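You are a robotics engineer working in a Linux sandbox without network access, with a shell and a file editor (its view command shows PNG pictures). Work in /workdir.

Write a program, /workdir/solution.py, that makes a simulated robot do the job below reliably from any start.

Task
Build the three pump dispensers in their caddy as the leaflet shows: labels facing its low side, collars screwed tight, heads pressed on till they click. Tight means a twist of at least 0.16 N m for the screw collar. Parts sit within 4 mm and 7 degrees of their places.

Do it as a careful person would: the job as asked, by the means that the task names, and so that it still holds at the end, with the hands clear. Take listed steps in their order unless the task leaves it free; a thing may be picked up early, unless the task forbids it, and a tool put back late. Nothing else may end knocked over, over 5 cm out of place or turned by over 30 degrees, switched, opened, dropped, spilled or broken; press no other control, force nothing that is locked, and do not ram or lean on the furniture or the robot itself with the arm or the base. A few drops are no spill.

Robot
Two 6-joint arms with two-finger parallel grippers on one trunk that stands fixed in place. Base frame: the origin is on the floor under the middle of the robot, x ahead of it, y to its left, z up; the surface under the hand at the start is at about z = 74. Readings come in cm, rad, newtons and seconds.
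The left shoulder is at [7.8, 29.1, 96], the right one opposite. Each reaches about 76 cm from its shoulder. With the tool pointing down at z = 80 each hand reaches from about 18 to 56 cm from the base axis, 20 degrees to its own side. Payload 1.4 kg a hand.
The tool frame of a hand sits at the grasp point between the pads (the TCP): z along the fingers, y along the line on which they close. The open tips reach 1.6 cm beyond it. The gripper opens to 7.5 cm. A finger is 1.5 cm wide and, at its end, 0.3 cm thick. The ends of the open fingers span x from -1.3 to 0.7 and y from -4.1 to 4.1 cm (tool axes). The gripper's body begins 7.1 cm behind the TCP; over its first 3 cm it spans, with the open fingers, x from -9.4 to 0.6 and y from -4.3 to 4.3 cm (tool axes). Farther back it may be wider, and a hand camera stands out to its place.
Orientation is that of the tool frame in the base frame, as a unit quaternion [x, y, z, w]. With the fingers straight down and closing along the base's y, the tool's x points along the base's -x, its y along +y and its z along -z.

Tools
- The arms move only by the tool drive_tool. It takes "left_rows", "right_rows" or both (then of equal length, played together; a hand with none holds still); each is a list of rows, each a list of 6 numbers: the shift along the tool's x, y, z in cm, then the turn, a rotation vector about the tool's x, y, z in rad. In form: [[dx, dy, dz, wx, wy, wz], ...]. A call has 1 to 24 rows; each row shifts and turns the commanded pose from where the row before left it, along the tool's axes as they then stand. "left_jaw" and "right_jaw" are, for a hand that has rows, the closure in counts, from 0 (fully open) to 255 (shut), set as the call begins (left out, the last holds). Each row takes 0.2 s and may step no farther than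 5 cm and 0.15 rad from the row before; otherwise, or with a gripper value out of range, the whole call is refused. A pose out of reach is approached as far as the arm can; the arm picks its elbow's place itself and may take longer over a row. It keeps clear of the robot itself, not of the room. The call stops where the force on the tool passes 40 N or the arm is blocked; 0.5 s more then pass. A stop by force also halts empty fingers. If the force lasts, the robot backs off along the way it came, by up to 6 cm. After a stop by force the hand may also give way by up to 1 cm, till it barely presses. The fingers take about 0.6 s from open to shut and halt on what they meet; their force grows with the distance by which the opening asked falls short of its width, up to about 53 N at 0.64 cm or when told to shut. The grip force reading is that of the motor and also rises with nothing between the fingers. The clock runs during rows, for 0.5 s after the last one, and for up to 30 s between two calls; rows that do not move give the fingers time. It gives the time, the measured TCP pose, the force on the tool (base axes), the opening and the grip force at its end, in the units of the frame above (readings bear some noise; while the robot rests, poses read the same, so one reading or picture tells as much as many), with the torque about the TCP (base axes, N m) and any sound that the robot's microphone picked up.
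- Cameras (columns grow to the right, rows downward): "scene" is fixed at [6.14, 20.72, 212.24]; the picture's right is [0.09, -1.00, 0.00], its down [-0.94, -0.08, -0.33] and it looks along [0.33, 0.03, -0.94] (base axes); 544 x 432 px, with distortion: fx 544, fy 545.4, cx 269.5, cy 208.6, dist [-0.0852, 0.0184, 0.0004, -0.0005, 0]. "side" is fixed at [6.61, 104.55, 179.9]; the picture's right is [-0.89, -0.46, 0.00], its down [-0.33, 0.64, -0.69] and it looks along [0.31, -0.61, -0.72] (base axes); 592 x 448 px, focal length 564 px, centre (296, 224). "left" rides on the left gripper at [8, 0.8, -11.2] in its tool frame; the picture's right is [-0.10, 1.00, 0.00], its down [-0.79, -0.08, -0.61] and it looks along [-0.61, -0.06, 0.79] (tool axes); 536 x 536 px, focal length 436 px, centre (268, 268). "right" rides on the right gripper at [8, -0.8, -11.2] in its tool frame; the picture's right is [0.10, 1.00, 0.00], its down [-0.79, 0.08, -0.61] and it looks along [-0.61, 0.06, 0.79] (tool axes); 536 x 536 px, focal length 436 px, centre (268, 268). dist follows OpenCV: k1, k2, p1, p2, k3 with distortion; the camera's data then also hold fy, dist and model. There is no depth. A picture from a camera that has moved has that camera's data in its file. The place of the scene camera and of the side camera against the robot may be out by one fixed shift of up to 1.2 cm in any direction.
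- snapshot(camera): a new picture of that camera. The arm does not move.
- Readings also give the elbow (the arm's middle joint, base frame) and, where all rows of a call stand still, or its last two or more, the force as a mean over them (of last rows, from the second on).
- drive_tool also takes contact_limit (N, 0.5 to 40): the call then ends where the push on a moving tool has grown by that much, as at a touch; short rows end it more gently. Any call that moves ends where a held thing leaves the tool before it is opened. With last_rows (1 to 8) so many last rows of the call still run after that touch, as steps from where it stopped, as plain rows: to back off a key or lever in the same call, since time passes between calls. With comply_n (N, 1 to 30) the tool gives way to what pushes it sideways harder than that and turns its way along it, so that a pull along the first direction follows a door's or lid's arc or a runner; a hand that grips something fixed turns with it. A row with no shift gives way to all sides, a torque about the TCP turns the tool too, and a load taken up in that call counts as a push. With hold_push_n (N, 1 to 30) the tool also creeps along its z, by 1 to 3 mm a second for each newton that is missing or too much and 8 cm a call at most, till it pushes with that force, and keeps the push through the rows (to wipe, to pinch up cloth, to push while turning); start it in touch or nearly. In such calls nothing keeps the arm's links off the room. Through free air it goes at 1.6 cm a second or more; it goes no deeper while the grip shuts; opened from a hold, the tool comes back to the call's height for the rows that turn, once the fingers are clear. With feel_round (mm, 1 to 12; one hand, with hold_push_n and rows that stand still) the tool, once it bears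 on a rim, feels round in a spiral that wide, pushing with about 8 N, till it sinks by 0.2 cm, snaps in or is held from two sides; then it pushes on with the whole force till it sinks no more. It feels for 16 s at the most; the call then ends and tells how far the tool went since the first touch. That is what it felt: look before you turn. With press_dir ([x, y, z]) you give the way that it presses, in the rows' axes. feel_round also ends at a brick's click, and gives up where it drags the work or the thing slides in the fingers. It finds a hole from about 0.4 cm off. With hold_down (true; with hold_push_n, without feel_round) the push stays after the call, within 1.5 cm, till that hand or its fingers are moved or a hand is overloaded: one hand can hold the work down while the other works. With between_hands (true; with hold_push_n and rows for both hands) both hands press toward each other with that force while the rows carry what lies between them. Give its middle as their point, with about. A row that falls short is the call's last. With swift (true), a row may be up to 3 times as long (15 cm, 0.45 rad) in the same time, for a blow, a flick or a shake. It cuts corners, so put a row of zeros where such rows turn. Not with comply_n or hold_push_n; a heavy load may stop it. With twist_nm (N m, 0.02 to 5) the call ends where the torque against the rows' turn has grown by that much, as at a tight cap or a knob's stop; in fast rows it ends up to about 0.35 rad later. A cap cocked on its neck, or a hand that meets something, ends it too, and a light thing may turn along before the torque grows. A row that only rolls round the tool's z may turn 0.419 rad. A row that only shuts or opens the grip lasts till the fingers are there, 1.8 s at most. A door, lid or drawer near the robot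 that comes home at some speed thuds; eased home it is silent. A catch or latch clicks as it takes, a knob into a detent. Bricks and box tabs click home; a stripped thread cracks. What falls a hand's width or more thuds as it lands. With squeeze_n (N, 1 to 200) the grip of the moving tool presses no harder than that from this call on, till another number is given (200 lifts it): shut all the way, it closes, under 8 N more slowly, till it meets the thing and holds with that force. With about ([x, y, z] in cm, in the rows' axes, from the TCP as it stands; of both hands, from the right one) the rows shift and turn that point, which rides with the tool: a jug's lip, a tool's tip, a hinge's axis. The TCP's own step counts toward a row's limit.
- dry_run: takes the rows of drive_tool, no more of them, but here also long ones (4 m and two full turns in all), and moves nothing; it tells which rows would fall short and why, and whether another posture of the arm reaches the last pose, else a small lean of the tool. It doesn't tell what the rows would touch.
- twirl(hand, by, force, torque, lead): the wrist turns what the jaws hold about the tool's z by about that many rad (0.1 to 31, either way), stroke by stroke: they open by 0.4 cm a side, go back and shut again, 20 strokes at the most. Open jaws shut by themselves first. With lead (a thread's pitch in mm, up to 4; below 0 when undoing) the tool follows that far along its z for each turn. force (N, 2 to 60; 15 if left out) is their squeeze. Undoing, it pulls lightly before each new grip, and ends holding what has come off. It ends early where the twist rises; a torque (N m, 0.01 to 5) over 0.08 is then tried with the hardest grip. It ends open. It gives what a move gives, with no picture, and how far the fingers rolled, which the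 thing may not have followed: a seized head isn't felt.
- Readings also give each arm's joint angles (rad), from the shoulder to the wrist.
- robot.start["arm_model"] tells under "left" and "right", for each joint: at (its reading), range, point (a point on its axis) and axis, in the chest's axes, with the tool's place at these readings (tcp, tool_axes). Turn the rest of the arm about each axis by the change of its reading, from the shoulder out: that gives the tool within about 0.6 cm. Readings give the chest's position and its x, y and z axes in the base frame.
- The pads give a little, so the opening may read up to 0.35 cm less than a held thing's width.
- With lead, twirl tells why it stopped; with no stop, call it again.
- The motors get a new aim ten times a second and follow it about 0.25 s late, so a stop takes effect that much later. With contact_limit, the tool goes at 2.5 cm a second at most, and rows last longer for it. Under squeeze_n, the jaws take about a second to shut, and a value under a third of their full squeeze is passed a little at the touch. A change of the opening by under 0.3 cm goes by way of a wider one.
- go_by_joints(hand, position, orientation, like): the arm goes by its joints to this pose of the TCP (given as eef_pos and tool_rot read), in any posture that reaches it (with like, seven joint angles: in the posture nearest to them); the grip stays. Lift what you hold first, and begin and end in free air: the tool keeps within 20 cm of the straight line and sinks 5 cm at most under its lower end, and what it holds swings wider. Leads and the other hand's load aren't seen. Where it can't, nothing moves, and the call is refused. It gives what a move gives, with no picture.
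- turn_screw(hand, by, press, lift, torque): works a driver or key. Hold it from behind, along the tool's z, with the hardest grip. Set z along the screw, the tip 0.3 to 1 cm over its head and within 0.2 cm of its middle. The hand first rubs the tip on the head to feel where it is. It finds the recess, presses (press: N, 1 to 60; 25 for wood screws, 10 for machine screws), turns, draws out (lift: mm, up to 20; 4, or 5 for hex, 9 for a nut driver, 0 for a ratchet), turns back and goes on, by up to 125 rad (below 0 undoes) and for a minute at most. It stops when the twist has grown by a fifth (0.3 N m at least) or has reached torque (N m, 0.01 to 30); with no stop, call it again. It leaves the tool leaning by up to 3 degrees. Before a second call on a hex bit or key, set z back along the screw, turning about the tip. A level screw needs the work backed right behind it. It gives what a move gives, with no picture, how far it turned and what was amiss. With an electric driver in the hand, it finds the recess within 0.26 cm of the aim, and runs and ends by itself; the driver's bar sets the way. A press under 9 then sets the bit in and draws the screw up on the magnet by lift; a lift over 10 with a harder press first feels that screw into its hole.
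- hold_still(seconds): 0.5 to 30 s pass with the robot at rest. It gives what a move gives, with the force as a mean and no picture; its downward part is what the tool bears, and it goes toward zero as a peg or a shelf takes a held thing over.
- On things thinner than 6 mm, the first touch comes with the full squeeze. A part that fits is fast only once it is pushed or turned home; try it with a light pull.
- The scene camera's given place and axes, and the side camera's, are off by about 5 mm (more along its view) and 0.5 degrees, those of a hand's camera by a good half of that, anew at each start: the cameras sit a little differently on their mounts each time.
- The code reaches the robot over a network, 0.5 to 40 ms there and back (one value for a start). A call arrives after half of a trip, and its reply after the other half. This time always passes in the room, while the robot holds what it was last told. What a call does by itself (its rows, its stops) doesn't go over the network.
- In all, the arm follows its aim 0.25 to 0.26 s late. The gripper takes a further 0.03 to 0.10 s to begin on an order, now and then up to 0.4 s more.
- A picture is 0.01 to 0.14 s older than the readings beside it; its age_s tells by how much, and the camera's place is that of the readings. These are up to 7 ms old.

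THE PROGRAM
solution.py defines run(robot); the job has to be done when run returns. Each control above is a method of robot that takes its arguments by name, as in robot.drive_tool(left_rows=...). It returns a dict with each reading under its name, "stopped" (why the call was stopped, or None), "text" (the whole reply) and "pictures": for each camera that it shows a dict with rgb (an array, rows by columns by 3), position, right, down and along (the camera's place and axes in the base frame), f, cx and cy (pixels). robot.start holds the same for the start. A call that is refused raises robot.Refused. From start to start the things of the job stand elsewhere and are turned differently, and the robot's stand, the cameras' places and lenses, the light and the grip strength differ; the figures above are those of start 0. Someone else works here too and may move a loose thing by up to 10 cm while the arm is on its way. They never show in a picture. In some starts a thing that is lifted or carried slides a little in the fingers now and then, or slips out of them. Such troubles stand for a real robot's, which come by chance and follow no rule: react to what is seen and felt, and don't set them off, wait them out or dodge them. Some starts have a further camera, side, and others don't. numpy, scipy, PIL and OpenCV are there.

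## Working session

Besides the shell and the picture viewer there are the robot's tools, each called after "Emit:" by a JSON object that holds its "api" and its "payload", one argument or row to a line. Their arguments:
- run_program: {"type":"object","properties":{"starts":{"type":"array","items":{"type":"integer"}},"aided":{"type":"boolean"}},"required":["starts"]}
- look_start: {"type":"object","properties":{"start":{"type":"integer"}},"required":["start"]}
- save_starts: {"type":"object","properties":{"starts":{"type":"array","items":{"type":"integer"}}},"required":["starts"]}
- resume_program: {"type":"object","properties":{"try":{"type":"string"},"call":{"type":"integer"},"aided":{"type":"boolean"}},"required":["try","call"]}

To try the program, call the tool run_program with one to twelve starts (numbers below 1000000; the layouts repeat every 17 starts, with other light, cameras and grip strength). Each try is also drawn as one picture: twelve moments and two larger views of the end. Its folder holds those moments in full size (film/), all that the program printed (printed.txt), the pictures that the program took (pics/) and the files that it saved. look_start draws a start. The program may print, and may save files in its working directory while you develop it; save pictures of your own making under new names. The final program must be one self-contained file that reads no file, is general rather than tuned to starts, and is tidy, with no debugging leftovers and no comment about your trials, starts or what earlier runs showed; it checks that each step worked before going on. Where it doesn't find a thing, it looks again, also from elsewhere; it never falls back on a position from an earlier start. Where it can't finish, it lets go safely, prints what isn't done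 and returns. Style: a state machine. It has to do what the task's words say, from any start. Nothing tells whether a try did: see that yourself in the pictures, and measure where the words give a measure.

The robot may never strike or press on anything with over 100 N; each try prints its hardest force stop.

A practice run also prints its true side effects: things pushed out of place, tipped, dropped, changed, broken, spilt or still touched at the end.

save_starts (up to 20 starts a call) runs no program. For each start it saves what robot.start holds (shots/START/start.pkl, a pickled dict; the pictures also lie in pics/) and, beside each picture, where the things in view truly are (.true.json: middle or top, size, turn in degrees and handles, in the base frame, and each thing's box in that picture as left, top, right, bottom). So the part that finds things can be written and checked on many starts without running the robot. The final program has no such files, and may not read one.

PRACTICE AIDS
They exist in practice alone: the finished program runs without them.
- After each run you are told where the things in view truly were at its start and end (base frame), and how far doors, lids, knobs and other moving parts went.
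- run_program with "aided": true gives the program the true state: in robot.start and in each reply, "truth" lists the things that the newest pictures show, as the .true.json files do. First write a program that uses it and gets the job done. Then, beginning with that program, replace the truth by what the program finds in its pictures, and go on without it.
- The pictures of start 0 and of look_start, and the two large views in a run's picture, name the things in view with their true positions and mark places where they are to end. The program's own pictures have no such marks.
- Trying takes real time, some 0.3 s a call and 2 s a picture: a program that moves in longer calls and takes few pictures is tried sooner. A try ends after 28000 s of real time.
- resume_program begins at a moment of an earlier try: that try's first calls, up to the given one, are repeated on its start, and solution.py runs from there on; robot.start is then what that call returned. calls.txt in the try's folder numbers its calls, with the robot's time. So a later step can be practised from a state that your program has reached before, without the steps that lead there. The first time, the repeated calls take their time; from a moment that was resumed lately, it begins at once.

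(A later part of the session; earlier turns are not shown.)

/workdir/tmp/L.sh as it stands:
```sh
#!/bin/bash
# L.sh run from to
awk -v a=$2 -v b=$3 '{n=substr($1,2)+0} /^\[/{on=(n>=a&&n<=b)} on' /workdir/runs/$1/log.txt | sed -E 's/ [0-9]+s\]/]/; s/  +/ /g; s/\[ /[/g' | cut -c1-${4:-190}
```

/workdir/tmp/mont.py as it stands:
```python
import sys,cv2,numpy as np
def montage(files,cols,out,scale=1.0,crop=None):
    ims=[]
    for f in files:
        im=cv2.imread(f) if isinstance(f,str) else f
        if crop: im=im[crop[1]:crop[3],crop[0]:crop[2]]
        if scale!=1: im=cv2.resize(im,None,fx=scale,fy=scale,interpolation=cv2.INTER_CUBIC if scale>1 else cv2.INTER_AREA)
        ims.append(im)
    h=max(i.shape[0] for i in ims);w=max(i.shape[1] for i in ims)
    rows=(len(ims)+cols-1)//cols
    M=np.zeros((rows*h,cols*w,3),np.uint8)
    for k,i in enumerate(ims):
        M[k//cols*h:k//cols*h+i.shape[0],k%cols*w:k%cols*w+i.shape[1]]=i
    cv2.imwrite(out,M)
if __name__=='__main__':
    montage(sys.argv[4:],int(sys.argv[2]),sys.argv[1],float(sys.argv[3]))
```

```bash
cd /workdir; for s in 0 2 4 6 10 14 15 16; do echo "--- $s"; grep -E "PRINT|==.*(approach|drag|put_aside|search)|Traceback|Error|TEXT" runs/020_start$s/log.txt | sed -E 's/  +/ /g' | cut -c1-200 | head -40; done
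```

```text
--- 0
[16 90s] == approach green bottle left cost 0.32 tilt 40 seal [60.7 37.77 74. ] RELAY [36. 22. 74.] 
[37 166s] == approach green bottle right cost 4.85 tilt 40 pump [55.57 -9.19 86. ] 
[53 222s] == approach green bottle right cost 3.88 tilt 154 collar [74.04 -4.79 74. ] DRAG [ 67.18 -17. 74. ] 
[57 241s] == drag green bottle 
[72 287s] == approach green bottle right cost 3.86 tilt -154 collar [73.48 -8.76 74. ] DRAG [ 66.94 -16.33 74. ] 
[78 318s] == drag green bottle 
[91 373s] == approach green bottle right cost 2.87 tilt 154 collar [ 72.27 -12.11 74. ] DRAG [ 64.36 -18.23 74. ] 
[97 401s] == drag green bottle 
[108 440s] == approach green bottle right cost 2.19 tilt 166 collar [ 71.06 -15.35 74. ] DRAG [ 64.78 -18.45 74. ] 
[114 470s] == drag green bottle 
[131 523s] == approach green bottle right cost 1.81 tilt -166 collar [ 68.32 -18.4 74. ] DRAG [ 64.33 -18.63 74. ] 
[137 549s] == drag green bottle 
[149 585s] == put_aside green bottle 
[176 650s] PRINT Not done: green bottle, brown bottle, blue bottle, seal of the green bottle, seal of the brown bottle, seal of the blue bottle, pump of the green bottle, pump of the brown bottle, pum
--- 2
[22 103s] == approach green bottle left cost 0.44 tilt -30 seal [56.02 44.02 74. ] RELAY [38. 2. 74.] 
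[29 120s] PRINT green bottle: the seal is no longer where it was
[35 139s] == approach green bottle left cost 2.31 tilt -30 seal [58. 37.39 74. ] RELAY [38. 2. 74.] 
[55 197s] == approach green bottle left cost 3.99 tilt 34 collar [59.36 1.5 74. ] DRAG [61.06 11.36 74. ] 
[59 212s] == drag green bottle 
[68 232s] == approach green bottle left cost 0.76 tilt 30 collar [61.19 11.48 74. ] RELAY [28. 0. 74.] 
[89 282s] PRINT Not done: green bottle, brown bottle, blue bottle, seal of the green bottle, seal of the brown bottle, seal of the blue bottle, pump of the green bottle, pump of the brown bottle, pump
--- 4
[15 89s] == approach green bottle left cost 1.56 tilt 35 head [62.4 15.17 74. ] RELAY [31.23 4.66 74. ] 
[39 149s] PRINT Not done: green bottle, brown bottle, blue bottle, seal of the green bottle, seal of the brown bottle, seal of the blue bottle, pump of the green bottle, pump of the brown bottle, pump
--- 6
[15 112s] == approach green bottle left cost 4.76 tilt 20 pump [50.66 16.7 86. ] 
[27 158s] == approach green bottle left cost 4.20 tilt -143 seal [40.33 92.56 73.99] DRAG [27.78 86.36 73.99] 
[32 184s] == drag green bottle 
[49 233s] PRINT green bottle: got no clear view of the seal
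[57 274s] == approach green bottle left cost 3.47 tilt 143 seal [35.82 90.46 73.99] DRAG [26.85 86.04 73.99] 
[61 294s] == drag green bottle 
[80 350s] PRINT green bottle: got no clear view of the seal
[90 390s] PRINT green bottle: got no clear view of the seal
[100 429s] PRINT green bottle: got no clear view of the seal
[111 471s] PRINT green bottle: got no clear view of the seal
[122 521s] PRINT green bottle: got no clear view of the seal
[122 521s] PRINT Not done: green bottle, brown bottle, blue bottle, seal of the green bottle, seal of the brown bottle, seal of the blue bottle, pump of the green bottle, pump of the brown bottle, pum
--- 10
[22 96s] PRINT green bottle: got no clear view of the head
[22 99s] == search green bottle 
[24 106s] == search green bottle 
[26 115s] == search green bottle 
[28 123s] == search green bottle 
[31 134s] == search green bottle 
[33 147s] == search green bottle 
[35 156s] == search green bottle 
[37 163s] == search green bottle 
[39 173s] == search green bottle 
[41 182s] == search green bottle 
[44 191s] == search green bottle 
[46 198s] == search green bottle 
[48 210s] == search green bottle 
[50 216s] == search green bottle 
[55 231s] == search green bottle 
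[58 242s] == search green bottle 
[61 252s] == search green bottle 
[63 261s] == search green bottle 
[65 271s] == search green bottle 
[67 277s] == search green bottle 
[69 288s] == search green bottle 
[69 310s] == approach green bottle left cost 1.94 tilt 37 head [19.37 32.51 74. ] DRAG [22.92 30.66 74. ] 
[69 310s] PRINT green bottle: a pose is out of reach of the left arm
[69 329s] == approach green bottle left cost 1.94 tilt 37 head [19.37 32.51 74. ] DRAG [22.92 30.66 74. ] 
[69 329s] PRINT green bottle: a pose is out of reach of the left arm
[69 347s] == approach green bottle left cost 1.94 tilt 37 head [19.37 32.51 74. ] DRAG [22.92 30.66 74. ] 
[69 347s] PRINT green bottle: a pose is out of reach of the left arm
[69 367s] == approach green bottle left cost 1.94 tilt 37 head [19.37 32.51 74. ] DRAG [22.92 30.66 74. ] 
[69 367s] PRINT green bottle: a pose is out of reach of the left arm
[69 397s] == approach green bottle left cost 1.94 tilt 37 head [19.37 32.51 74. ] DRAG [22.92 30.66 74. ] 
[69 397s] PRINT green bottle: a pose is out of reach of the left arm
[69 397s] PRINT Not done: green bottle, brown bottle, blue bottle, seal of the green bottle, seal of the brown bottle, seal of the blue bottle, pump of the green bottle, pump of the brown bottle, pump
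--- 14
[18 111s] == approach green bottle right cost 5.42 tilt 30 pump [ 55.46 -13.77 85.99] 
[29 148s] == approach green bottle right cost 5.01 tilt -143 head [ 76.28 -10.28 73.99] DRAG [ 67.13 -20.87 73.99] 
[31 160s] == drag green bottle 
[43 197s] == approach green bottle right cost 4.22 tilt -143 head [ 75.27 -12.84 73.99] DRAG [ 64.2 -21.4 73.99] 
[49 229s] == drag green bottle 
[62 269s] == approach green bottle right cost 4.15 tilt -143 head [ 74.72 -14.53 73.99] DRAG [ 63.65 -23.1 73.99] 
[68 301s] == drag green bottle 
[84 365s] == approach green bottle right cost 2.71 tilt 154 head [ 69.45 -18.04 73.99] DRAG [ 64.87 -23.34 73.99] 
[91 397s] == drag green bottle 
[109 454s] == approach green bottle right cost 2.27 tilt -154 head [ 68.64 -20.71 73.99] DRAG [ 65.48 -23.16 73.99] 
[116 489s] == drag green bottle 
[134 548s] == approach green bottle right cost 2.44 tilt 154 head [ 68.02 -22.34 73.99] DRAG [ 64.03 -22.57 73.99] 
[141 583s] == drag green bottle 
[158 626s] == put_aside green bottle 
[158 626s] PRINT green bottle: found no place to put the pump down
[158 628s] == put_aside green bottle 
[158 628s] PRINT green bottle: found no place to put the pump down
[158 630s] == put_aside green bottle 
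[158 630s] PRINT green bottle: found no place to put the pump down
[158 632s] == put_aside green bottle 
[158 633s] PRINT green bottle: found no place to put the pump down
[158 634s] == put_aside green bottle 
[158 635s] PRINT green bottle: found no place to put the pump down
[158 637s] == put_aside green bottle 
[158 637s] PRINT green bottle: found no place to put the pump down
[158 637s] PRINT Not done: green bottle, brown bottle, blue bottle, seal of the green bottle, seal of the brown bottle, seal of the blue bottle, pump of the green bottle, pump of the brown bottle, pum
--- 15
[14 78s] == approach green bottle left cost 0.58 tilt 30 collar [59.95 22.36 74. ] RELAY [42. 30. 74.] 
[34 127s] == approach green bottle left cost 0.37 tilt 30 seal [50.13 65.93 73.99] RELAY [ 26. -12. 74.] 
[39 141s] PRINT green bottle: the seal is no longer where it was
[42 148s] == approach green bottle left cost 2.50 tilt 35 seal [58.67 64.4 74. ] RELAY [ 26. -12. 74.] 
[62 214s] == approach green bottle left cost 2.92 tilt 40 head [57.37 14.17 74. ] DRAG [58.56 21.06 74. ] 
[66 234s] == drag green bottle 
[75 253s] PRINT Not done: green bottle, brown bottle, blue bottle, seal of the green bottle, seal of the brown bottle, seal of the blue bottle, pump of the green bottle, pump of the brown bottle, pump
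--- 16
[15 127s] == approach green bottle right cost 4.38 tilt 40 pump [55.63 -4.04 86. ] 
[32 188s] == approach green bottle right cost 2.77 tilt -166 collar [68.1 -1.76 74. ] DRAG [ 63.79 -15.08 74. ] 
[34 204s] == drag green bottle 
[52 262s] == approach green bottle right cost 2.29 tilt 166 collar [68.55 -5.09 74. ] DRAG [ 63.65 -13.81 74. ] 
[58 300s] == drag green bottle 
[75 378s] == approach green bottle right cost 1.97 tilt -166 collar [68.46 -8.06 74. ] DRAG [ 63.88 -13.35 74. ] 
[82 416s] == drag green bottle 
[97 445s] TEXT stopped in row 12 (right hand): the held thing left the tool; the commanded pose is now the measured one ['heard: thud', 'stopped in row 12 (right hand): the held thing left the tool; t
[100 452s] == approach green bottle right cost 0.69 tilt 35 collar [ 66.69 -12.31 74. ] RELAY [40. 14. 74.] 
[125 506s] PRINT Not done: green bottle, brown bottle, blue bottle, seal of the green bottle, seal of the brown bottle, seal of the blue bottle, pump of the green bottle, pump of the brown bottle, pum
```

```bash
cd /workdir && tmp/L.sh 020_start6 26 62 170; ls runs/020_start6/o00[3-5]*; cat src/p5*.py
```

```text
[27] look left 0.3s rac0.98 pum0.90 pum0.91
[27] pump true [49.8 17. 94.8] yaw -90.0 tilt 1 err [0.76 -0.32 0.08] dyaw -0.0 lean 0.6 Q0.91/1.82 inhand [0.02 0.01 0.04] [-0. 0.2 0.2]
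[27] == choose green bottle 
[27] == gather green bottle 
[27] == approach green bottle left cost 4.20 tilt -143 seal [40.33 92.56 73.99] DRAG [27.78 86.36 73.99] 
[30] look left 0.3s blu0.92 bro1.00 pum0.99 vbro1.5
[30] seal true [39.6 92.9 74.6] yaw -27.0 tilt 0 err [0.75 -0.3 0.03] dyaw 0.0 lean 0.0 Q-1.00/-1.00 
[32] look left 0.3s blu0.82 pum0.95
[32] seal true [39.6 92.9 74.6] yaw -27.0 tilt 0 err [0.75 -0.31 0.03] dyaw -0.0 lean 0.0 Q-1.00/-1.00 
[32] == drag green bottle 
[33] settle 0 calls err 0.53 [-0.18 -0.02 0.11]
[34] look left 0.2s blu0.89 pum0.94
[34] seal true [39.6 92.9 74.6] yaw -27.0 tilt 0 err [0.75 -0.3 0.03] dyaw 0.0 lean 0.0 Q-1.00/-1.00 
[35] settle 0 calls err 0.56 [0.07 -0.08 -0.03]
[36] look left 0.2s blu0.92 pum0.95
[36] seal true [39.6 92.9 74.6] yaw -27.0 tilt 0 err [0.75 -0.31 0.03] dyaw -0.0 lean 0.0 Q-1.00/-1.00 
[37] settle 0 calls err 0.97 [0.08 -0.1 0.08]
[38] st F [1.3, 1.6, -0.8] M [-0.02, 0.01, 0.0] lag [-11 -26 15 -5 -8 -9] open 1.38 off 14.03 0.00 
[41] look left 0.3s blu0.94 bro0.97 pum0.97
[41] seal true [35. 90.8 74.6] yaw -31.0 tilt 0 err [0.93 -0.6 0.03] dyaw -0.0 lean 0.0 Q-1.00/-1.00 
[43] look left 0.3s blu0.93 bro0.98 pum0.93
[43] seal true [35. 90.8 74.6] yaw -31.0 tilt 0 err [0.93 -0.6 0.03] dyaw -0.0 lean 0.0 Q-1.00/-1.00 
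[45] look left 0.3s blu0.86 bro0.93 pum0.97
[45] seal true [35. 90.8 74.6] yaw -31.0 tilt 0 err [0.93 -0.6 0.03] dyaw -0.0 lean 0.0 Q-1.00/-1.00 
[47] look left 0.3s gre1.00 blu0.93 bro0.98 pum0.94 vgre1.5
[47] seal true [35. 90.8 74.6] yaw -31.0 tilt 0 err [0.93 -0.6 0.03] dyaw -0.0 lean 0.0 Q-1.00/-1.00 
[49] look left 0.3s blu0.94 bro0.99 pum0.97
[49] seal true [35. 90.8 74.6] yaw -31.0 tilt 0 err [0.93 -0.6 0.03] dyaw -0.0 lean 0.0 Q-1.00/-1.00 
[49] PRINT green bottle: got no clear view of the seal
[49] seal true [35. 90.8 74.6] yaw -31.0 tilt 0 err [0.93 -0.6 0.03] dyaw -0.0 lean 0.0
[49] == recover green bottle 
[49] == choose green bottle 
[49] == gather green bottle 
[51] look left 0.3s gre1.00 blu0.94 bro0.96 pum0.92 vgre1.5
[51] seal true [35. 90.8 74.6] yaw -31.0 tilt 0 err [0.93 -0.6 0.03] dyaw -0.0 lean 0.0 Q-1.00/-1.00 
[53] look left 0.2s blu0.90 bro0.94 pum0.97
[53] seal true [35. 90.8 74.6] yaw -31.0 tilt 0 err [0.93 -0.6 0.03] dyaw -0.0 lean 0.0 Q-1.00/-1.00 
[55] look left 0.3s gre1.00 blu0.94 bro0.94 pum0.87 vgre1.5
[55] seal true [35. 90.8 74.6] yaw -31.0 tilt 0 err [0.93 -0.6 0.03] dyaw -0.0 lean 0.0 Q-1.00/-1.00 
[57] look left 0.3s blu0.97 sea0.79 bro0.99 pum0.95
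[57] seal true [35. 90.8 74.6] yaw -31.0 tilt 0 err [0.82 -0.34 0.03] dyaw -0.0 lean 0.0 Q0.79/0.41 
[57] == choose green bottle 
[57] == gather green bottle 
[57] == approach green bottle left cost 3.47 tilt 143 seal [35.82 90.46 73.99] DRAG [26.85 86.04 73.99] 
[59] look left 0.3s blu0.94 bro0.98 pum0.95
[59] seal true [35. 90.8 74.6] yaw -31.0 tilt 0 err [0.82 -0.34 0.03] dyaw 0.0 lean 0.0 Q-1.00/-1.00 
[61] look left 0.2s pum0.90
[61] seal true [35. 90.8 74.6] yaw -31.0 tilt 0 err [0.82 -0.34 0.03] dyaw 0.0 lean 0.0 Q-1.00/-1.00 
[61] == drag green bottle 
[62] settle 0 calls err 0.89 [0. -0.24 -0.25]
runs/020_start6/o0030_left.jpg
runs/020_start6/o0032_left.jpg
runs/020_start6/o0034_left.jpg
runs/020_start6/o0036_left.jpg
runs/020_start6/o0041_left.jpg
runs/020_start6/o0043_left.jpg
runs/020_start6/o0045_left.jpg
runs/020_start6/o0047_left.jpg
runs/020_start6/o0049_left.jpg
runs/020_start6/o0051_left.jpg
runs/020_start6/o0053_left.jpg
runs/020_start6/o0055_left.jpg
runs/020_start6/o0057_left.jpg
runs/020_start6/o0059_left.jpg
# ------------------------------------------------------------------------------------- world

KINDS = ('green', 'blue', 'seal', 'caddy', 'brown', 'rack', 'collar', 'head', 'pump', 'leaflet')
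ON_TABLE = spread(1., .01, .001, .2)
FALLEN = spread(1., .05, .04, .2)
IN_HAND = np.array([.08, .02, .08, .006, .008, .02])


class Sighting:
    """The part of a thing's outline that a picture should show."""

    def __init__(self, thing, points, normals, share):
        self.thing, self.points, self.normals, self.share = thing, points, normals, share


class Scenery:
    """Bodies and arms as they stand before one camera, to tell what hides what."""

    def __init__(self, view, bodies, arms, x):
        self.view = view
        self.pieces = [(body, piece, T) for body in bodies for T in [body.at(x)]
                       for piece in body.shape.pieces]
        self.middles = np.array([apply(T, piece.middle) for _, piece, T in self.pieces]) - view.p
        self.radii = np.array([piece.radius for _, piece, _ in self.pieces]) + .12
        self.balls = np.reshape([arm.balls[0] for arm in arms], (-1, 3)) - view.p
        self.ball_radii = np.ravel([arm.balls[1] for arm in arms])

    def mask(self, border):
        """Pixels that show the bodies, the arms or the picture's rim."""
        view = self.view
        mask = np.ones(view.size[::-1], np.float32)
        mask[1:-1, 1:-1] = 0
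        for _, piece, T in self.pieces:
            corners = apply(T, piece.points)
            if view.depth(corners).min() > .5:
                pixels = np.clip(view.project(corners), -9999, 9999).astype(np.int32)
                cv2.fillConvexPoly(mask, cv2.convexHull(pixels), 1)
        for centre, radius in zip(self.balls + view.p, self.ball_radii):
            if view.depth(centre) > radius:
                pixel = tuple(int(v) for v in view.project(centre))
                cv2.circle(mask, pixel, int(radius * view.scale(centre)), 1, -1)
        return cv2.dilate(mask, np.ones((2 * border + 1,) * 2))

    def hides(self, points, colour, owner=None):
        """Which points lie out of view, behind another body or before one of their own colour."""
        rays = points - self.view.p
        lengths = (rays * rays).sum(1)[:, None]
        along = np.clip(rays @ self.balls.T / lengths, 0, 1)
        miss = (self.balls ** 2).sum(1) - 2 * along * (rays @ self.balls.T) + along ** 2 * lengths
        bad = (miss < self.ball_radii ** 2).any(1) | ~self.view.inside(self.view.project(points))
        miss = (self.middles ** 2).sum(1) - np.maximum(rays @ self.middles.T, 0) ** 2 / lengths
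        for k in np.flatnonzero((miss < self.radii ** 2).any(0)):
            body, piece, T = self.pieces[k]
            if body is not owner:
                entry = piece.hit((self.view.p - T[:3, 3]) @ T[:3, :3], rays @ T[:3, :3], .12)
                bad |= entry < (np.inf if body.shape.colour == colour else 1)
        return bad


class Study:
    """Fits the outlines of all known things to one picture."""

    def __init__(self, world, name, picture):
        self.world, self.picture, self.camera = world, picture, world.cameras[name]
        self.x, self.P = world.belief.x, world.belief.P
        self.qualities, self.firmness, self.shares = {}, {}, {}
        self.photo = Photo(picture['rgb'], self.table_colour(name), name in SIDES)

    @property
    def view(self):
        return View(self.picture, self.camera.at(self.x))

    @property
    def bodies(self):
        return self.world.bodies(self.camera)

    @property
    def clear(self):
        return [thing for thing, quality in self.qualities.items() if quality > .45]

    @property
    def missing(self):
        return [thing for thing, share in self.shares.items()
                if share > .6 and self.qualities.get(thing, 0) < .35]

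    def scenery(self, bodies):
        arms = [tool for tool in self.world.tools.values() if tool is not self.camera.parent]
        return Scenery(self.view, bodies, arms, self.x)

    def table_colour(self, name):
        """The commonest colour where the picture should show the table round the parts."""
        view = self.view
        columns, rows = grid(np.arange(4, view.size[0], 10), np.arange(4, view.size[1], 10))
        spots = view.on_level(np.c_[columns, rows], TABLE)
        anchors = [t.p for t in self.world.things if t.located and t.root() is t]
        near = norm(spots[:, None] - np.array(anchors or [(42, 5, TABLE), (42, 40, TABLE)]), axis=2)
        use = (near.min(1) < 20) & (self.scenery(self.bodies).mask(3)[rows, columns] == 0)
        if use.sum() > 40 or name not in self.world.table_colours:
            pixels = self.picture['rgb'][rows, columns]
            self.world.table_colours[name] = commonest_colour(pixels[use] if use.any() else pixels)
        return self.world.table_colours[name]

    def sight(self, things):
        view, scenery, sightings = self.view, self.scenery(self.bodies), []
        for thing in things:
            T = thing.at(self.x)
            middle = apply(T, thing.shape.middle)
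            scale = view.scale(middle)
            if view.depth(middle) < 3 or not view.inside(view.project(middle),
                                                         -1.5 * thing.shape.radius * scale):
                continue
            points, normals = outline(thing.shape, T, view, np.clip(.12 * scale, 1., 3.))
            shown = ~scenery.hides(apply(T, points), thing.shape.colour, thing)
            if thing.kind == 'finger':
                shown &= points[:, 2] > -4.5
            if shown.sum() >= min(40, max(12, .35 * len(shown))):
                share = max(shown.mean(), shown.sum() / 100 * (thing.kind == 'pump'))
                sightings.append(Sighting(thing, points[shown], normals[shown], share))
        return sightings

    def measure(self, sighting):
        """View, Jacobian, points in the base frame and slopes of a sighting at the present state."""
        (T, J), (eye, J_eye) = sighting.thing.frame(self.x), self.camera.frame(self.x)
        view, points = View(self.picture, eye), apply(T, sighting.points)
        return view, J - J_eye, points, view.slopes(points, sighting.normals)

    def roughly(self, sighting, blocked):
        """Searches for an outline as far off as it may be, and moves the state toward it."""
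        thing = sighting.thing
        view, J, points, _ = self.measure(sighting)
        middle = points.mean(0)
        rows = view.slopes(np.array([middle, middle]), np.eye(2))
        slack = 1.5 + .15 * view.scale(middle)
        doubt = rows @ J @ self.P @ J.T @ rows.T + slack ** 2 * np.eye(2)
        window = min(3.5 * math.sqrt(np.linalg.eigvalsh(doubt)[1]), 90)
        shifts, scores = self.photo.search(thing.shape.colour, view.project(points), sighting.normals,
                                           window, 0 * blocked if thing.kind == 'finger' else blocked)
        odds = np.einsum('ij,jk,ik->i', shifts, np.linalg.inv(doubt), shifts)
        best = (scores - .008 * odds).argmax()
        if scores[best] < .25:
            return False
        strengths, ways = np.linalg.eigh(sighting.normals.T @ sighting.normals / len(points))
        weights = np.minimum(4 * strengths, 1) ** 2 / (slack + window / 14) ** 2
        evidence = Evidence([(J, ways.T @ rows, ways.T @ shifts[best], weights)])
        self.x, self.P = evidence.fuse(self.x, self.P, self.x)
        return True

    def finely(self, sightings, reaches):
        """One round of the fit to the edges, from the state that was known before the picture."""
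        groups, scales = [], []
        for sighting, reach in zip(sightings, reaches):
            view, J, points, rows = self.measure(sighting)
            errors, clear = self.photo.edges(sighting.thing.shape.colour, view.project(points),
                                             sighting.normals, reach)
            noise = math.hypot(.4, .03 * view.scale(points.mean(0)))
            agreeing = (clear > .3) & (abs(errors) < 2 * noise)
            chance = .2 * (sighting.thing.shape.colour in self.photo.glossy)
            self.qualities[sighting.thing] = (agreeing.mean() - chance) / (1 - chance)
            across = (sighting.normals @ np.linalg.eigh(sighting.normals.T @ sighting.normals)[1]) ** 2
            self.firmness[sighting.thing] = (agreeing @ across / across.sum(0)).min()
            groups.append((J, rows, errors, clear * min(1., 30 / len(points)) / noise ** 2))
            scales.append(max(.6 * reach, 2 * noise))
        around = self.x
        for narrowing in (1., .7, .5):
            weighed = []
            for (J, rows, errors, weights), scale in zip(groups, scales):
                left = (errors - rows @ (J @ (self.x - around))) / (narrowing * scale)
                weighed.append((J, rows, errors, weights / (1 + left ** 2) ** 2))
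            belief = self.world.belief
            self.x, self.P = Evidence(weighed, BLEED).fuse(belief.x, belief.P, around)

    def match(self):
        """Fits all that the picture should show."""
        belief, tool = self.world.belief, self.camera.parent
        self.x, self.P, self.qualities, self.firmness = belief.x, belief.P, {}, {}
        hand = [tool.palm, *tool.fingers.values()] if tool else []
        things = [t for t in self.world.things if t.located and t.kind != 'leaflet']
        if tool and tool.opening > 1.5 and not any(t.parent is tool for t in things):
            things = hand[1:] + things
        blocked = self.scenery(hand or [self.world.trunk]).mask(3)
        expected = self.sight(things)
        self.shares = {s.thing: s.share for s in expected}
        found = [s.thing for s in expected if self.roughly(s, blocked)]
        for _ in range(3):
            sightings = self.sight(found)
            if not sightings:
                break
            reaches = []
            for sighting in sightings:
                _, J, _, rows = self.measure(sighting)
                doubt = np.einsum('ij,jk,ik->i', rows, J @ self.P @ J.T, rows).max()
                reaches.append(np.clip(2 * math.sqrt(doubt), 4, 12))
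            while max(reaches) > 4:
                self.finely(sightings, reaches)
                reaches = np.maximum(.6 * np.array(reaches), 4)
            self.finely(sightings, reaches)
            sightings = self.sight(found) or sightings
            self.qualities = {}
            for _ in range(2):
                self.finely(sightings, [2.5] * len(sightings))
            found = [s.thing for s in sightings if self.qualities[s.thing] > .35]
            if len(found) == len(sightings):
                return
        if not found:
            self.x, self.P, self.qualities = belief.x, belief.P, {}

    def reconsider(self, part):
        """Takes a part to have slid in the fingers, or in its place, if it then fits better."""
        belief, faint = self.world.belief, part.shape.colour == 'white'
        for slide, swing in ((1.5, 0), (1, 1), (3, 3)):
            firm = self.firmness.get(part, 0)
            if firm > (.65 if faint else .8):
                return
            before = belief.P.copy(), self.x, self.P, self.qualities, self.firmness
            part.unsettle(slide, swing)
            self.match()
            if self.firmness.get(part, 0) < max(firm + (.2 if faint else .15), .5):
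< truncated lines 282-319 >
...d.shape.pieces[:2]:
            shown &= np.isinf(piece.hit(eye, points - eye, .15))
        shown, pixels = shown.reshape(len(yaws), -1), view.project(apply(T, bars))
        across = (pixels[:, -1:] - pixels[:, :1])[..., ::-1] * (1, -1)
        across /= norm(across, axis=2, keepdims=True) + 1e-9
        widths = np.linspace(.3, .51, 4)[:, None, None, None] * view.scale(T[:3, 3])
        outer, inner = (sample(self.photo.light, [pixels + side * (widths + step) * across
                                                  for side in (1, -1)]) + .05 for step in (1.5, -1.5))
        bar = ramp((outer / inner).max(1).min(0), 1.1, 1.5) * sample(self.photo.map('dark'), pixels)
        return (shown * bar).sum(1) / np.maximum(shown.sum(1), 4), shown.sum(1) > 5

    def find_nozzle(self, head):
        """Turns a head the way in which its nozzle shows. Tells if it did."""
        yaws = wrap(np.radians(np.arange(0, 360, 2)))
        scores, shown = self.nozzle_scores(head, yaws)
        if scores.max() < .55:
            head.votes = float(self.qualities.get(head, 0) > .8) if shown[0] else head.votes
            return False
        best = yaws[(scores - .02 * abs(yaws)).argmax()]
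        peak = np.maximum(scores - .6 * scores.max(), 0) * (abs(wrap(yaws - best)) < .3)
        yaw, head.votes = best + peak @ wrap(yaws - best) / peak.sum(), 1.
        if abs(yaw) > .06:
            head.spin(yaw, .1)
        return abs(yaw) > .06

    def fit(self):
        """Matches the outlines, and once more if a close view shows a head turned otherwise."""
        self.match()
        heads = [t for t in self.shares if t.kind == 'head' and not isinstance(t.root(), Tool)]
        if self.camera.parent and any([self.find_nozzle(head) for head in heads]):
            self.match()

    # ---- things that aren't where they were, or were never seen

    def settle(self, shape, T, scenery):
        """Fits a shape that rests on the table by itself. Gives its quality and its pose."""
        view, quality = self.view, 0.
        scale = view.scale(T[:3, 3])
        for reach in np.maximum(np.array([.5, .2, 0]) * scale, 2):
            points, normals = outline(shape, T, view, np.clip(.15 * scale, 1., 4.))
            points, middle = apply(T, points), apply(T, shape.middle)
            shown = ~scenery.hides(points, shape.colour)
            if shown.sum() < max(12, .45 * len(shown)):
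                return 0., T
            points, normals, share = points[shown], normals[shown], shown.mean()
            pixels = view.project(points)
            errors, clear = self.photo.edges(shape.colour, pixels, normals, reach)
            rows = view.slopes(points, normals) @ twist_rows(EYE, middle)[:, [0, 1, 5]]
            weights = clear / (1 + (errors / (.6 * reach)) ** 2) ** 2
            step = np.linalg.solve((rows.T * weights) @ rows + np.diag([1, 1, 20.]),
                                   rows.T @ (weights * errors))
            T = standing(middle + (*step[:2], 0), step[2]) @ shift(-middle) @ T
            noise = math.hypot(.4, .03 * scale)
            agreeing = clear * np.exp(-((errors - rows @ step) / (2 * noise)) ** 2)
            ground = sample(self.photo.map('table'), pixels + normals * (2.5 + .4 * scale)).mean()
            quality = agreeing.mean() * ramp(ground, .05, .25) * ramp(share, 0, .7)
        return quality, T

    def guesses(self, shape, fall, pixel, blocked):
        """The likeliest poses of a shape that rests in this way on a patch of its colour."""
        view, found = self.view, []
        centre = view.on_level(pixel, apply(shape.resting(UP, 0, fall), shape.middle)[2])
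        if not 15 < norm(centre[:2]) < 115:
            return []
        window = (.5 + .35 * shape.radius) * view.scale(centre)
        period = shape.period if abs(fall[2, 2]) > .99 else 2 * math.pi
        for yaw in np.arange(0, period or .1, math.pi / 12):
            T = shape.resting(centre, yaw, fall)
            points, normals = outline(shape, T, view, 1 + window / 14)
            if len(points):
                shifts, scores = self.photo.search(shape.colour, view.project(apply(T, points)),
                                                   normals, window, blocked)
                moved = view.on_level(pixel + shifts[scores.argmax()], centre[2]) - centre
                found.append((scores.max(), shift(moved) @ T))
        found.sort(key=lambda guess: -guess[0])
        return [T for score, T in found[:2] if score > .25]

    def identify(self, kinds, pixel, scenery, blocked):
        """The kind and pose that best explain a patch of colour. Gives (quality, kind, pose)."""
        results = [(0., None, None)]
        for kind in kinds:
            shape = SHAPES[kind]
            falls = [EYE] * (kind != 'pump') + shape.falls * (kind in self.world.tumbled)
            starts = [T for fall in falls for T in self.guesses(shape, fall, pixel, blocked)]
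            starts += [T @ standing((0, 0, 0), math.pi) for T in starts[:1] if kind == 'caddy']
            for T in starts:
                quality, T = self.settle(shape, T, scenery)
                results.append((quality - .04 * (T[2, 2] < .9), kind, T))
        return max(results, key=lambda result: result[0])

    def overrules(self, thing, T, quality):
        """Whether a pose that was found anew replaces the one that a thing had."""
        if not thing.located:
            return True
        before = self.qualities.get(thing, 0)
        if thing.confirmed and not self.camera.parent:
            return norm(thing.middle - apply(T, thing.shape.middle)) > 2 and before < .5
        return quality > before + .05 and (
            before < .5 or thing.kind == 'head' and gap(thing.T, T)[1] > .4)

    def discover(self):
        """Looks for parts on the table that the fit doesn't explain. Tells if it placed any."""
        view, world, changed = self.view, self.world, False
        kept = {t for t in self.bodies if t.root() is not t or t.kind in ('leaflet', 'trunk')
                or self.qualities.get(t, 0) > .8}
        for kinds in (('green',), ('blue',), ('caddy',), ('rack',), ('brown',), ('seal',),
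                      ('collar', 'head'), ('pump',)):
            if all(t in kept for t in world.things if t.kind in kinds):
                continue
            scenery = self.scenery([b for b in self.bodies if b in kept
                                    or b.kind not in kinds and self.qualities.get(b, 0) > .5])
            blocked = scenery.mask(1)
            shape = SHAPES[kinds[0]]
            mask = ((self.photo.map(shape.colour) > .5) & (blocked == 0)).astype(np.uint8)
            mask = cv2.morphologyEx(mask, cv2.MORPH_CLOSE, np.ones((3, 3)))
            _, _, stats, pixels = cv2.connectedComponentsWithStats(mask)
            for area, pixel in sorted(zip(stats[1:, 4], pixels[1:]), key=lambda blob: -blob[0])[:16]:
                scale = view.scale(view.on_level(pixel, TABLE + max(shape.middle[2], 1)))
                if shape.radius * scale < 3.5 or not .15 < area / scale ** 2 / shape.area < 5:
                    continue
                quality, kind, T = self.identify(kinds, pixel, scenery, blocked)
                thing = quality > .5 and world.owner(kind, T, kept, self.qualities)
                if thing and self.overrules(thing, T, quality):
                    world.stand(thing, T)
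                    self.x[thing.cells], self.qualities[thing], changed = 0, quality, True
                if thing:
                    kept.add(thing)
        return changed

    def find_leaflet(self):
        """The leaflet is the board of paper whose lower edges border on the table."""
        view, table = self.view, self.photo.map('table')
        rise = np.array([0, .507, .862])
        marks = [((x, 0, 0), rise, (0, -1.5, 0)) for x in np.linspace(-20, 20, 14)]
        marks += [(side * 21.2 * EYE[0] + up * rise, -side * EYE[0], 1.8 * side * EYE[0])
                  for side in (1, -1) for up in (1, 3, 5, 7, 9, 11, 13)]
        edge, inward, outward = (np.array(column, float) for column in zip(*marks))
        paper = cv2.dilate(cv2.blur(self.photo.map('paper'), (3, 3)), np.ones((3, 3)))
        x, y = grid(np.arange(0, 100.), np.arange(-60, 100.))
        spots = np.c_[x, y, 0 * x + TABLE][np.hypot(x, y) > 50]
        pixels = view.project(spots)[None]
        rim = np.prod([sample(cv2.blur(m, (9, 9)), pixels)[0] for m in (paper, table)], 0)
        spots, best = spots[(rim > .1) & view.inside(pixels[0])], (0, None)
        for yaw in np.radians(np.arange(-170, -9, 3)) if len(spots) else ():
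            inner, outer = (view.project(spots[:, None] + points @ turn(2, yaw).T)
                            for points in (edge + inward, edge + outward))
            found = sample(paper, inner) * sample(table, outer) * view.inside(outer)
            scores = found[:, :14].mean(1) * found[:, 14:].mean(1)
            if scores.max() > best[0]:
                best = scores.max(), standing(spots[scores.argmax()], yaw)
        return best


class World:
    """All that is known of the room."""

    def __init__(self, robot):
        self.robot, self.belief = robot, Belief()
        self.tools = {side: Tool(self.belief, side) for side in SIDES}
        self.things = [Thing(self.belief, kind) for kind in KINDS
                       for _ in range(3 if kind in ('seal', 'pump', 'collar', 'head') else 1)]
        self.trunk = Thing(self.belief, 'trunk', TRUNK)
        self.trunk.located = True
        self.cameras, self.table_colours, self.leaflet_score = {}, {}, .25
        self.tumbled, self.footprints, self.let_go = set(), [], None
        for name, picture in robot.start['pictures'].items():
            axes = np.array([picture['right'], picture['down'], picture['along']], float).T
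            left, _, right = np.linalg.svd(axes)
            T, parent = pose(left @ right, picture['position']), self.tools.get(name)
            if parent:
                T = inverse(read_pose(robot.start, name)) @ T
            deviations = [.35, .2, .4, .006, .006, .006] if parent else [.9] * 3 + [.01] * 3
            self.cameras[name] = Node(self.belief, parent, T, np.array(deviations))

    def all(self, kind):
        return [t for t in self.things if t.kind == kind]

    def one(self, kind):
        return self.all(kind)[0]

    def bodies(self, camera):
        """All that may hide something from this camera."""
        hands = [b for tool in self.tools.values() for b in (tool.palm, *tool.fingers.values())]
        lenses = [tool.lens for tool in self.tools.values() if tool is not camera.parent]
        return [t for t in self.things if t.located] + hands + lenses + [self.trunk]

    def owner(self, kind, T, taken, qualities):
        """Which thing of this kind most likely is the one seen at T."""
        def rank(thing):
            if not thing.located:
                return 20
            away = norm(thing.middle - apply(T, thing.shape.middle))
            if away > 2.5 and qualities.get(thing, 0) > .5:
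                return math.inf
            return away if away < 2.5 or thing.doubted else 20 + away if away < 13 else math.inf
        free = [t for t in self.all(kind) if t not in taken and rank(t) < math.inf]
        return min(free, key=rank, default=None)

    def stand(self, thing, T):
        """Takes a thing to rest on the table at T, in place of whatever was thought there."""
        middle = apply(T, thing.shape.middle)
        for other in self.things:
            if other.located and other.root() is other and norm(other.middle - middle) < 1.8:
                other.located = False
        if not any(other.located and other.parent is thing for other in self.things):
            thing.votes = 0.
        elif gap(thing.T, T)[1] > math.pi / 2:
            T = T @ standing((0, 0, 0), math.pi)
        thing.put(None, T, ON_TABLE if T[2, 2] > .99 else FALLEN)
        thing.confirmed, thing.viewpoints = False, thing.viewpoints[-2:]
        if thing.kind == 'rack':
            for pump, x in zip(self.all('pump'), RACK_HOLES):
                if not pump.located and 'pump' not in self.tumbled:
                    pump.put(thing, shift((x, 0, RACK_TOP)), spread(.08, .02, .008, 0))

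    def take(self, part, tool, grip):
        """The pads centre a part and set its axis square to the line on which they close."""
        held = inverse(tool.T) @ part.T
        axis, middle = held[:3, 2], apply(held, apply(grip, PAD))
        squared = pose(rotation(np.cross(axis, axis * (1, 0, 1))), middle * (1, 0, 1))
        part.put(tool, squared @ shift(-middle) @ held, IN_HAND)

    def lose(self, thing):
        """Gives up a thing's place. From now on its kind may lie on the table in any way."""
        thing.attach(None, np.zeros(6))
        thing.located = thing.fitted = False
        self.tumbled.add(thing.kind)

    def look(self, name, picture=None, seek=False):
        """Takes a picture and learns from it. Gives the study that was made of it.

        It seeks things anew if told to, or if a hand's camera misses one that it should show.
        """
        picture = picture or self.robot.snapshot(camera=name)['pictures'][name]
        study = Study(self, name, picture)
        study.fit()
        for thing in study.shares:
            if thing.kind != 'finger' and (isinstance(thing.parent, Tool) or thing is self.let_go):
                study.reconsider(thing)
        if name not in SIDES and self.leaflet_score < .5:
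            score, T = study.find_leaflet()
            if score > self.leaflet_score:
                self.leaflet_score = score
                self.one('leaflet').put(None, T, np.zeros(6))
        if (seek or any(t.root() is t for t in study.missing)) and study.discover():
            study.fit()
        self.belief.x, self.belief.P = study.x, study.P
        for thing in study.missing:
            thing.doubted |= name in SIDES or thing.root() is thing
        for thing in study.clear:
            thing.doubted = False
            if name in SIDES:
                self.confirm(thing, study)
        return study

    def confirm(self, thing, study):
        """Notes what a close view tells beyond a thing's pose."""
        if thing.root() is thing and not thing.confirmed and thing.kind != 'leaflet':
            self.footprints += list(apply(thing.T, thing.shape.points[::5])[:, :2])
        thing.confirmed = True
        if thing.kind in AMBIGUITIES and thing.votes < 4:
            thing.votes += (study.side_vote if thing.kind == 'caddy' else study.label_vote)(thing)
            if thing.votes < 0:
                thing.spin(AMBIGUITIES[thing.kind])
                thing.votes = -thing.votes


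def read_pose(reply, side):
    R = Rotation.from_quat(reply[side + '_tool_rot']).as_matrix()
    return pose(R, reply[side + '_eef_pos'])


def read_joints(reply, side):
    return np.delete(np.array(reply[side + '_joint angles'], float), 2)
```

```bash
cd /workdir && R=runs/020_start6; python tmp/mont.py tmp/m.png 4 .7 $R/o0030_left.jpg $R/o0034_left.jpg $R/o0041_left.jpg $R/o0043_left.jpg $R/o0045_left.jpg $R/o0047_left.jpg $R/o0049_left.jpg $R/o0057_left.jpg; sed -n 278,322p src/p5*.py
```

```text
        return abs(yaw) > .06

    def fit(self):
        """Matches the outlines, and once more if a close view shows a head turned otherwise."""
        self.match()
        heads = [t for t in self.shares if t.kind == 'head' and not isinstance(t.root(), Tool)]
        if self.camera.parent and any([self.find_nozzle(head) for head in heads]):
            self.match()

    # ---- things that aren't where they were, or were never seen

    def settle(self, shape, T, scenery):
        """Fits a shape that rests on the table by itself. Gives its quality and its pose."""
        view, quality = self.view, 0.
        scale = view.scale(T[:3, 3])
        for reach in np.maximum(np.array([.5, .2, 0]) * scale, 2):
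            points, normals = outline(shape, T, view, np.clip(.15 * scale, 1., 4.))
            points, middle = apply(T, points), apply(T, shape.middle)
            shown = ~scenery.hides(points, shape.colour)
            if shown.sum() < max(12, .45 * len(shown)):
                return 0., T
            points, normals, share = points[shown], normals[shown], shown.mean()
            pixels = view.project(points)
            errors, clear = self.photo.edges(shape.colour, pixels, normals, reach)
            rows = view.slopes(points, normals) @ twist_rows(EYE, middle)[:, [0, 1, 5]]
            weights = clear / (1 + (errors / (.6 * reach)) ** 2) ** 2
            step = np.linalg.solve((rows.T * weights) @ rows + np.diag([1, 1, 20.]),
                                   rows.T @ (weights * errors))
            T = standing(middle + (*step[:2], 0), step[2]) @ shift(-middle) @ T
            noise = math.hypot(.4, .03 * scale)
            agreeing = clear * np.exp(-((errors - rows @ step) / (2 * noise)) ** 2)
            ground = sample(self.photo.map('table'), pixels + normals * (2.5 + .4 * scale)).mean()
            quality = agreeing.mean() * ramp(ground, .05, .25) * ramp(share, 0, .7)
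        return quality, T

    def guesses(self, shape, fall, pixel, blocked):
        """The likeliest poses of a shape that rests in this way on a patch of its colour."""
        view, found = self.view, []
        centre = view.on_level(pixel, apply(shape.resting(UP, 0, fall), shape.middle)[2])
        if not 15 < norm(centre[:2]) < 115:
            return []
        window = (.5 + .35 * shape.radius) * view.scale(centre)
        period = shape.period if abs(fall[2, 2]) > .99 else 2 * math.pi
        for yaw in np.arange(0, period or .1, math.pi / 12):
            T = shape.resting(centre, yaw, fall)
```

View /workdir/tmp/m.png

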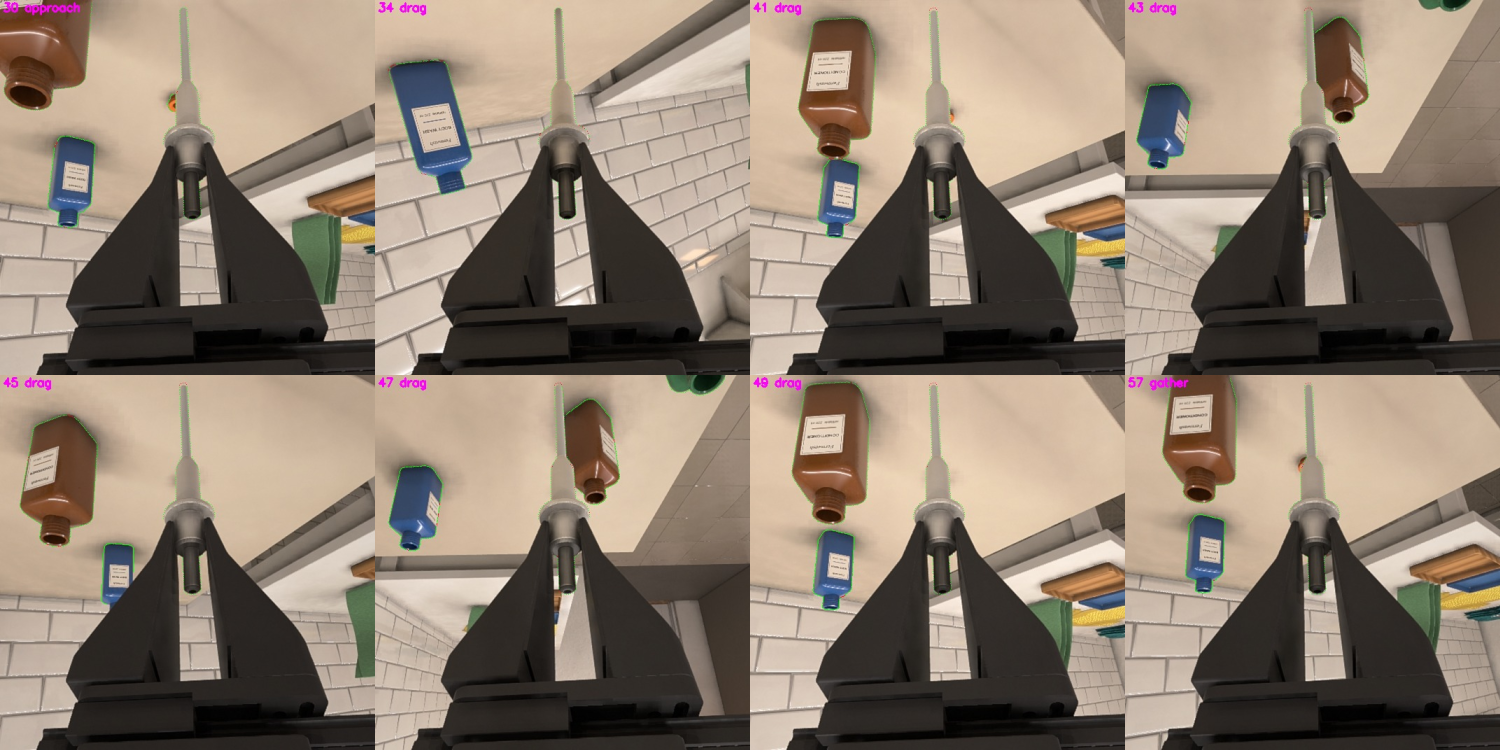

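```bash
cd /workdir && tmp/L.sh 020_start16 82 101 220; tmp/L.sh 020_start14 141 158 170 | head -40
```

```text
[82] look right 0.2s pum0.92
[82] collar true [68.4 -7.6 75.1] yaw 69.0 tilt 0 err [0.1 -0.45 -0. ] dyaw 0.0 lean 0.0 Q-1.00/-1.00 
[82] == drag green bottle 
[83] settle 0 calls err 0.34 [0. -0.08 -0.11]
[84] look right 0.2s pum0.95
[84] collar true [68.4 -7.6 75.1] yaw 69.0 tilt 0 err [0.1 -0.45 -0. ] dyaw -0.0 lean 0.0 Q-1.00/-1.00 
[88] settle 3 calls err 1.32 [-0.09 0.09 -0.46]
[89] look right 0.2s pum0.97
[89] collar true [68.4 -7.6 75.1] yaw 69.0 tilt 0 err [0.1 -0.45 -0. ] dyaw 0.0 lean 0.0 Q-1.00/-1.00 
[94] settle 4 calls err 2.63 [-0.15 0.13 -0.45]
[95] st F [2.6, -0.2, 0.1] M [-0.03, 0.02, -0.03] lag [-9 -37 18 -22 -18 -12] open 1.4 off 7.03 0.00 
[97] TEXT stopped in row 12 (right hand): the held thing left the tool; the commanded pose is now the measured one ['heard: thud', 'stopped in row 12 (right hand): the held thing left the tool; the commanded pose is now 
[100] STAND from None pump true [59.7 -18.5 74.9] yaw -27.0 tilt 85 err [-0.06 -0.44 0.01] dyaw 0.0 lean 85.0
[100] look right 2.9s rac0.94 col1.00 hea1.00 hea1.00 pum0.99 pum0.73 pum0.68
[100] collar true [66.7 -11.8 75.1] yaw 86.0 tilt 0 err [-0.01 -0.51 -0. ] dyaw -0.0 lean 0.0 Q1.00/1.00 
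[100] == choose green bottle 
[100] == gather green bottle 
[100] == approach green bottle right cost 0.69 tilt 35 collar [66.69 -12.31 74. ] RELAY [40. 14. 74.] 
[101] jaws (5.58,) 5.56 0.0
[141] look right 0.2s pum0.91
[141] head true [66.7 -22.8 75.1] yaw -74.0 tilt 0 err [-0.18 0.06 -0.01] dyaw -0.9 lean 0.1 Q-1.00/-1.00 
[141] == drag green bottle 
[143] settle 1 calls err 0.61 [0.22 0.05 -0.02]
[144] look right 0.2s pum0.89
[144] head true [66.7 -22.8 75.1] yaw -74.0 tilt 0 err [-0.18 0.06 -0.01] dyaw -0.9 lean 0.1 Q-1.00/-1.00 
[145] settle 0 calls err 0.73 [0.03 -0.13 0.1 ]
[146] look right 0.2s pum0.92
[146] head true [66.7 -22.8 75.1] yaw -74.0 tilt 0 err [-0.18 0.06 -0.01] dyaw -0.9 lean 0.1 Q-1.00/-1.00 
[151] settle 4 calls err 1.14 [0.01 0. -0.16]
[152] st F [3.6, 0.9, -0.4] M [0.04, 0.06, 0.02] lag [5 -35 18 -19 12 16] open 1.35 off 4.00 0.00 
[155] look right 0.3s rac1.00 pum0.97
[155] head true [63.4 -24.6 75.1] yaw -57.0 tilt 0 err [-0.66 1.52 -0.01] dyaw -17.9 lean 0.1 Q-1.00/-1.00 
[158] look left 0.5s fin1.00 fin0.94 rac0.94 hea0.98 pum0.69 pum0.96
[158] head true [63.4 -24.6 75.1] yaw -57.0 tilt 0 err [-0.18 0.09 -0.01] dyaw -1.6 lean 0.0 Q0.98/1.00 
[158] == choose green bottle 
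[158] == gather green bottle 
[158] == put_aside green bottle 
[158] PRINT green bottle: found no place to put the pump down
[158] == recover green bottle 
[158] == choose green bottle 
[158] == gather green bottle 
[158] == put_aside green bottle 
[158] PRINT green bottle: found no place to put the pump down
[158] == recover green bottle 
[158] == choose green bottle 
[158] == gather green bottle 
[158] == put_aside green bottle 
[158] PRINT green bottle: found no place to put the pump down
[158] == recover green bottle 
[158] == choose green bottle 
[158] == gather green bottle 
[158] == put_aside green bottle 
[158] PRINT green bottle: found no place to put the pump down
[158] == recover green bottle 
[158] == choose green bottle 
[158] == gather green bottle 
[158] == put_aside green bottle 
[158] PRINT green bottle: found no place to put the pump down
[158] == recover green bottle 
```

```bash
cd /workdir && R=runs/020_start16; ls $R/o008* $R/o009* $R/o010*; python tmp/mont.py tmp/m.png 4 .7 $(ls $R/o008* $R/o009* $R/o010* | tail -12 | head -8)
```

```text
runs/020_start16/o0080_right.jpg
runs/020_start16/o0082_right.jpg
runs/020_start16/o0084_right.jpg
runs/020_start16/o0089_right.jpg
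runs/020_start16/o0100_right.jpg
runs/020_start16/o0103_right.jpg
runs/020_start16/o0107_right.jpgls: cannot access 'runs/020_start16/o009*': No such file or directory
ls: cannot access 'runs/020_start16/o009*': No such file or directory
```

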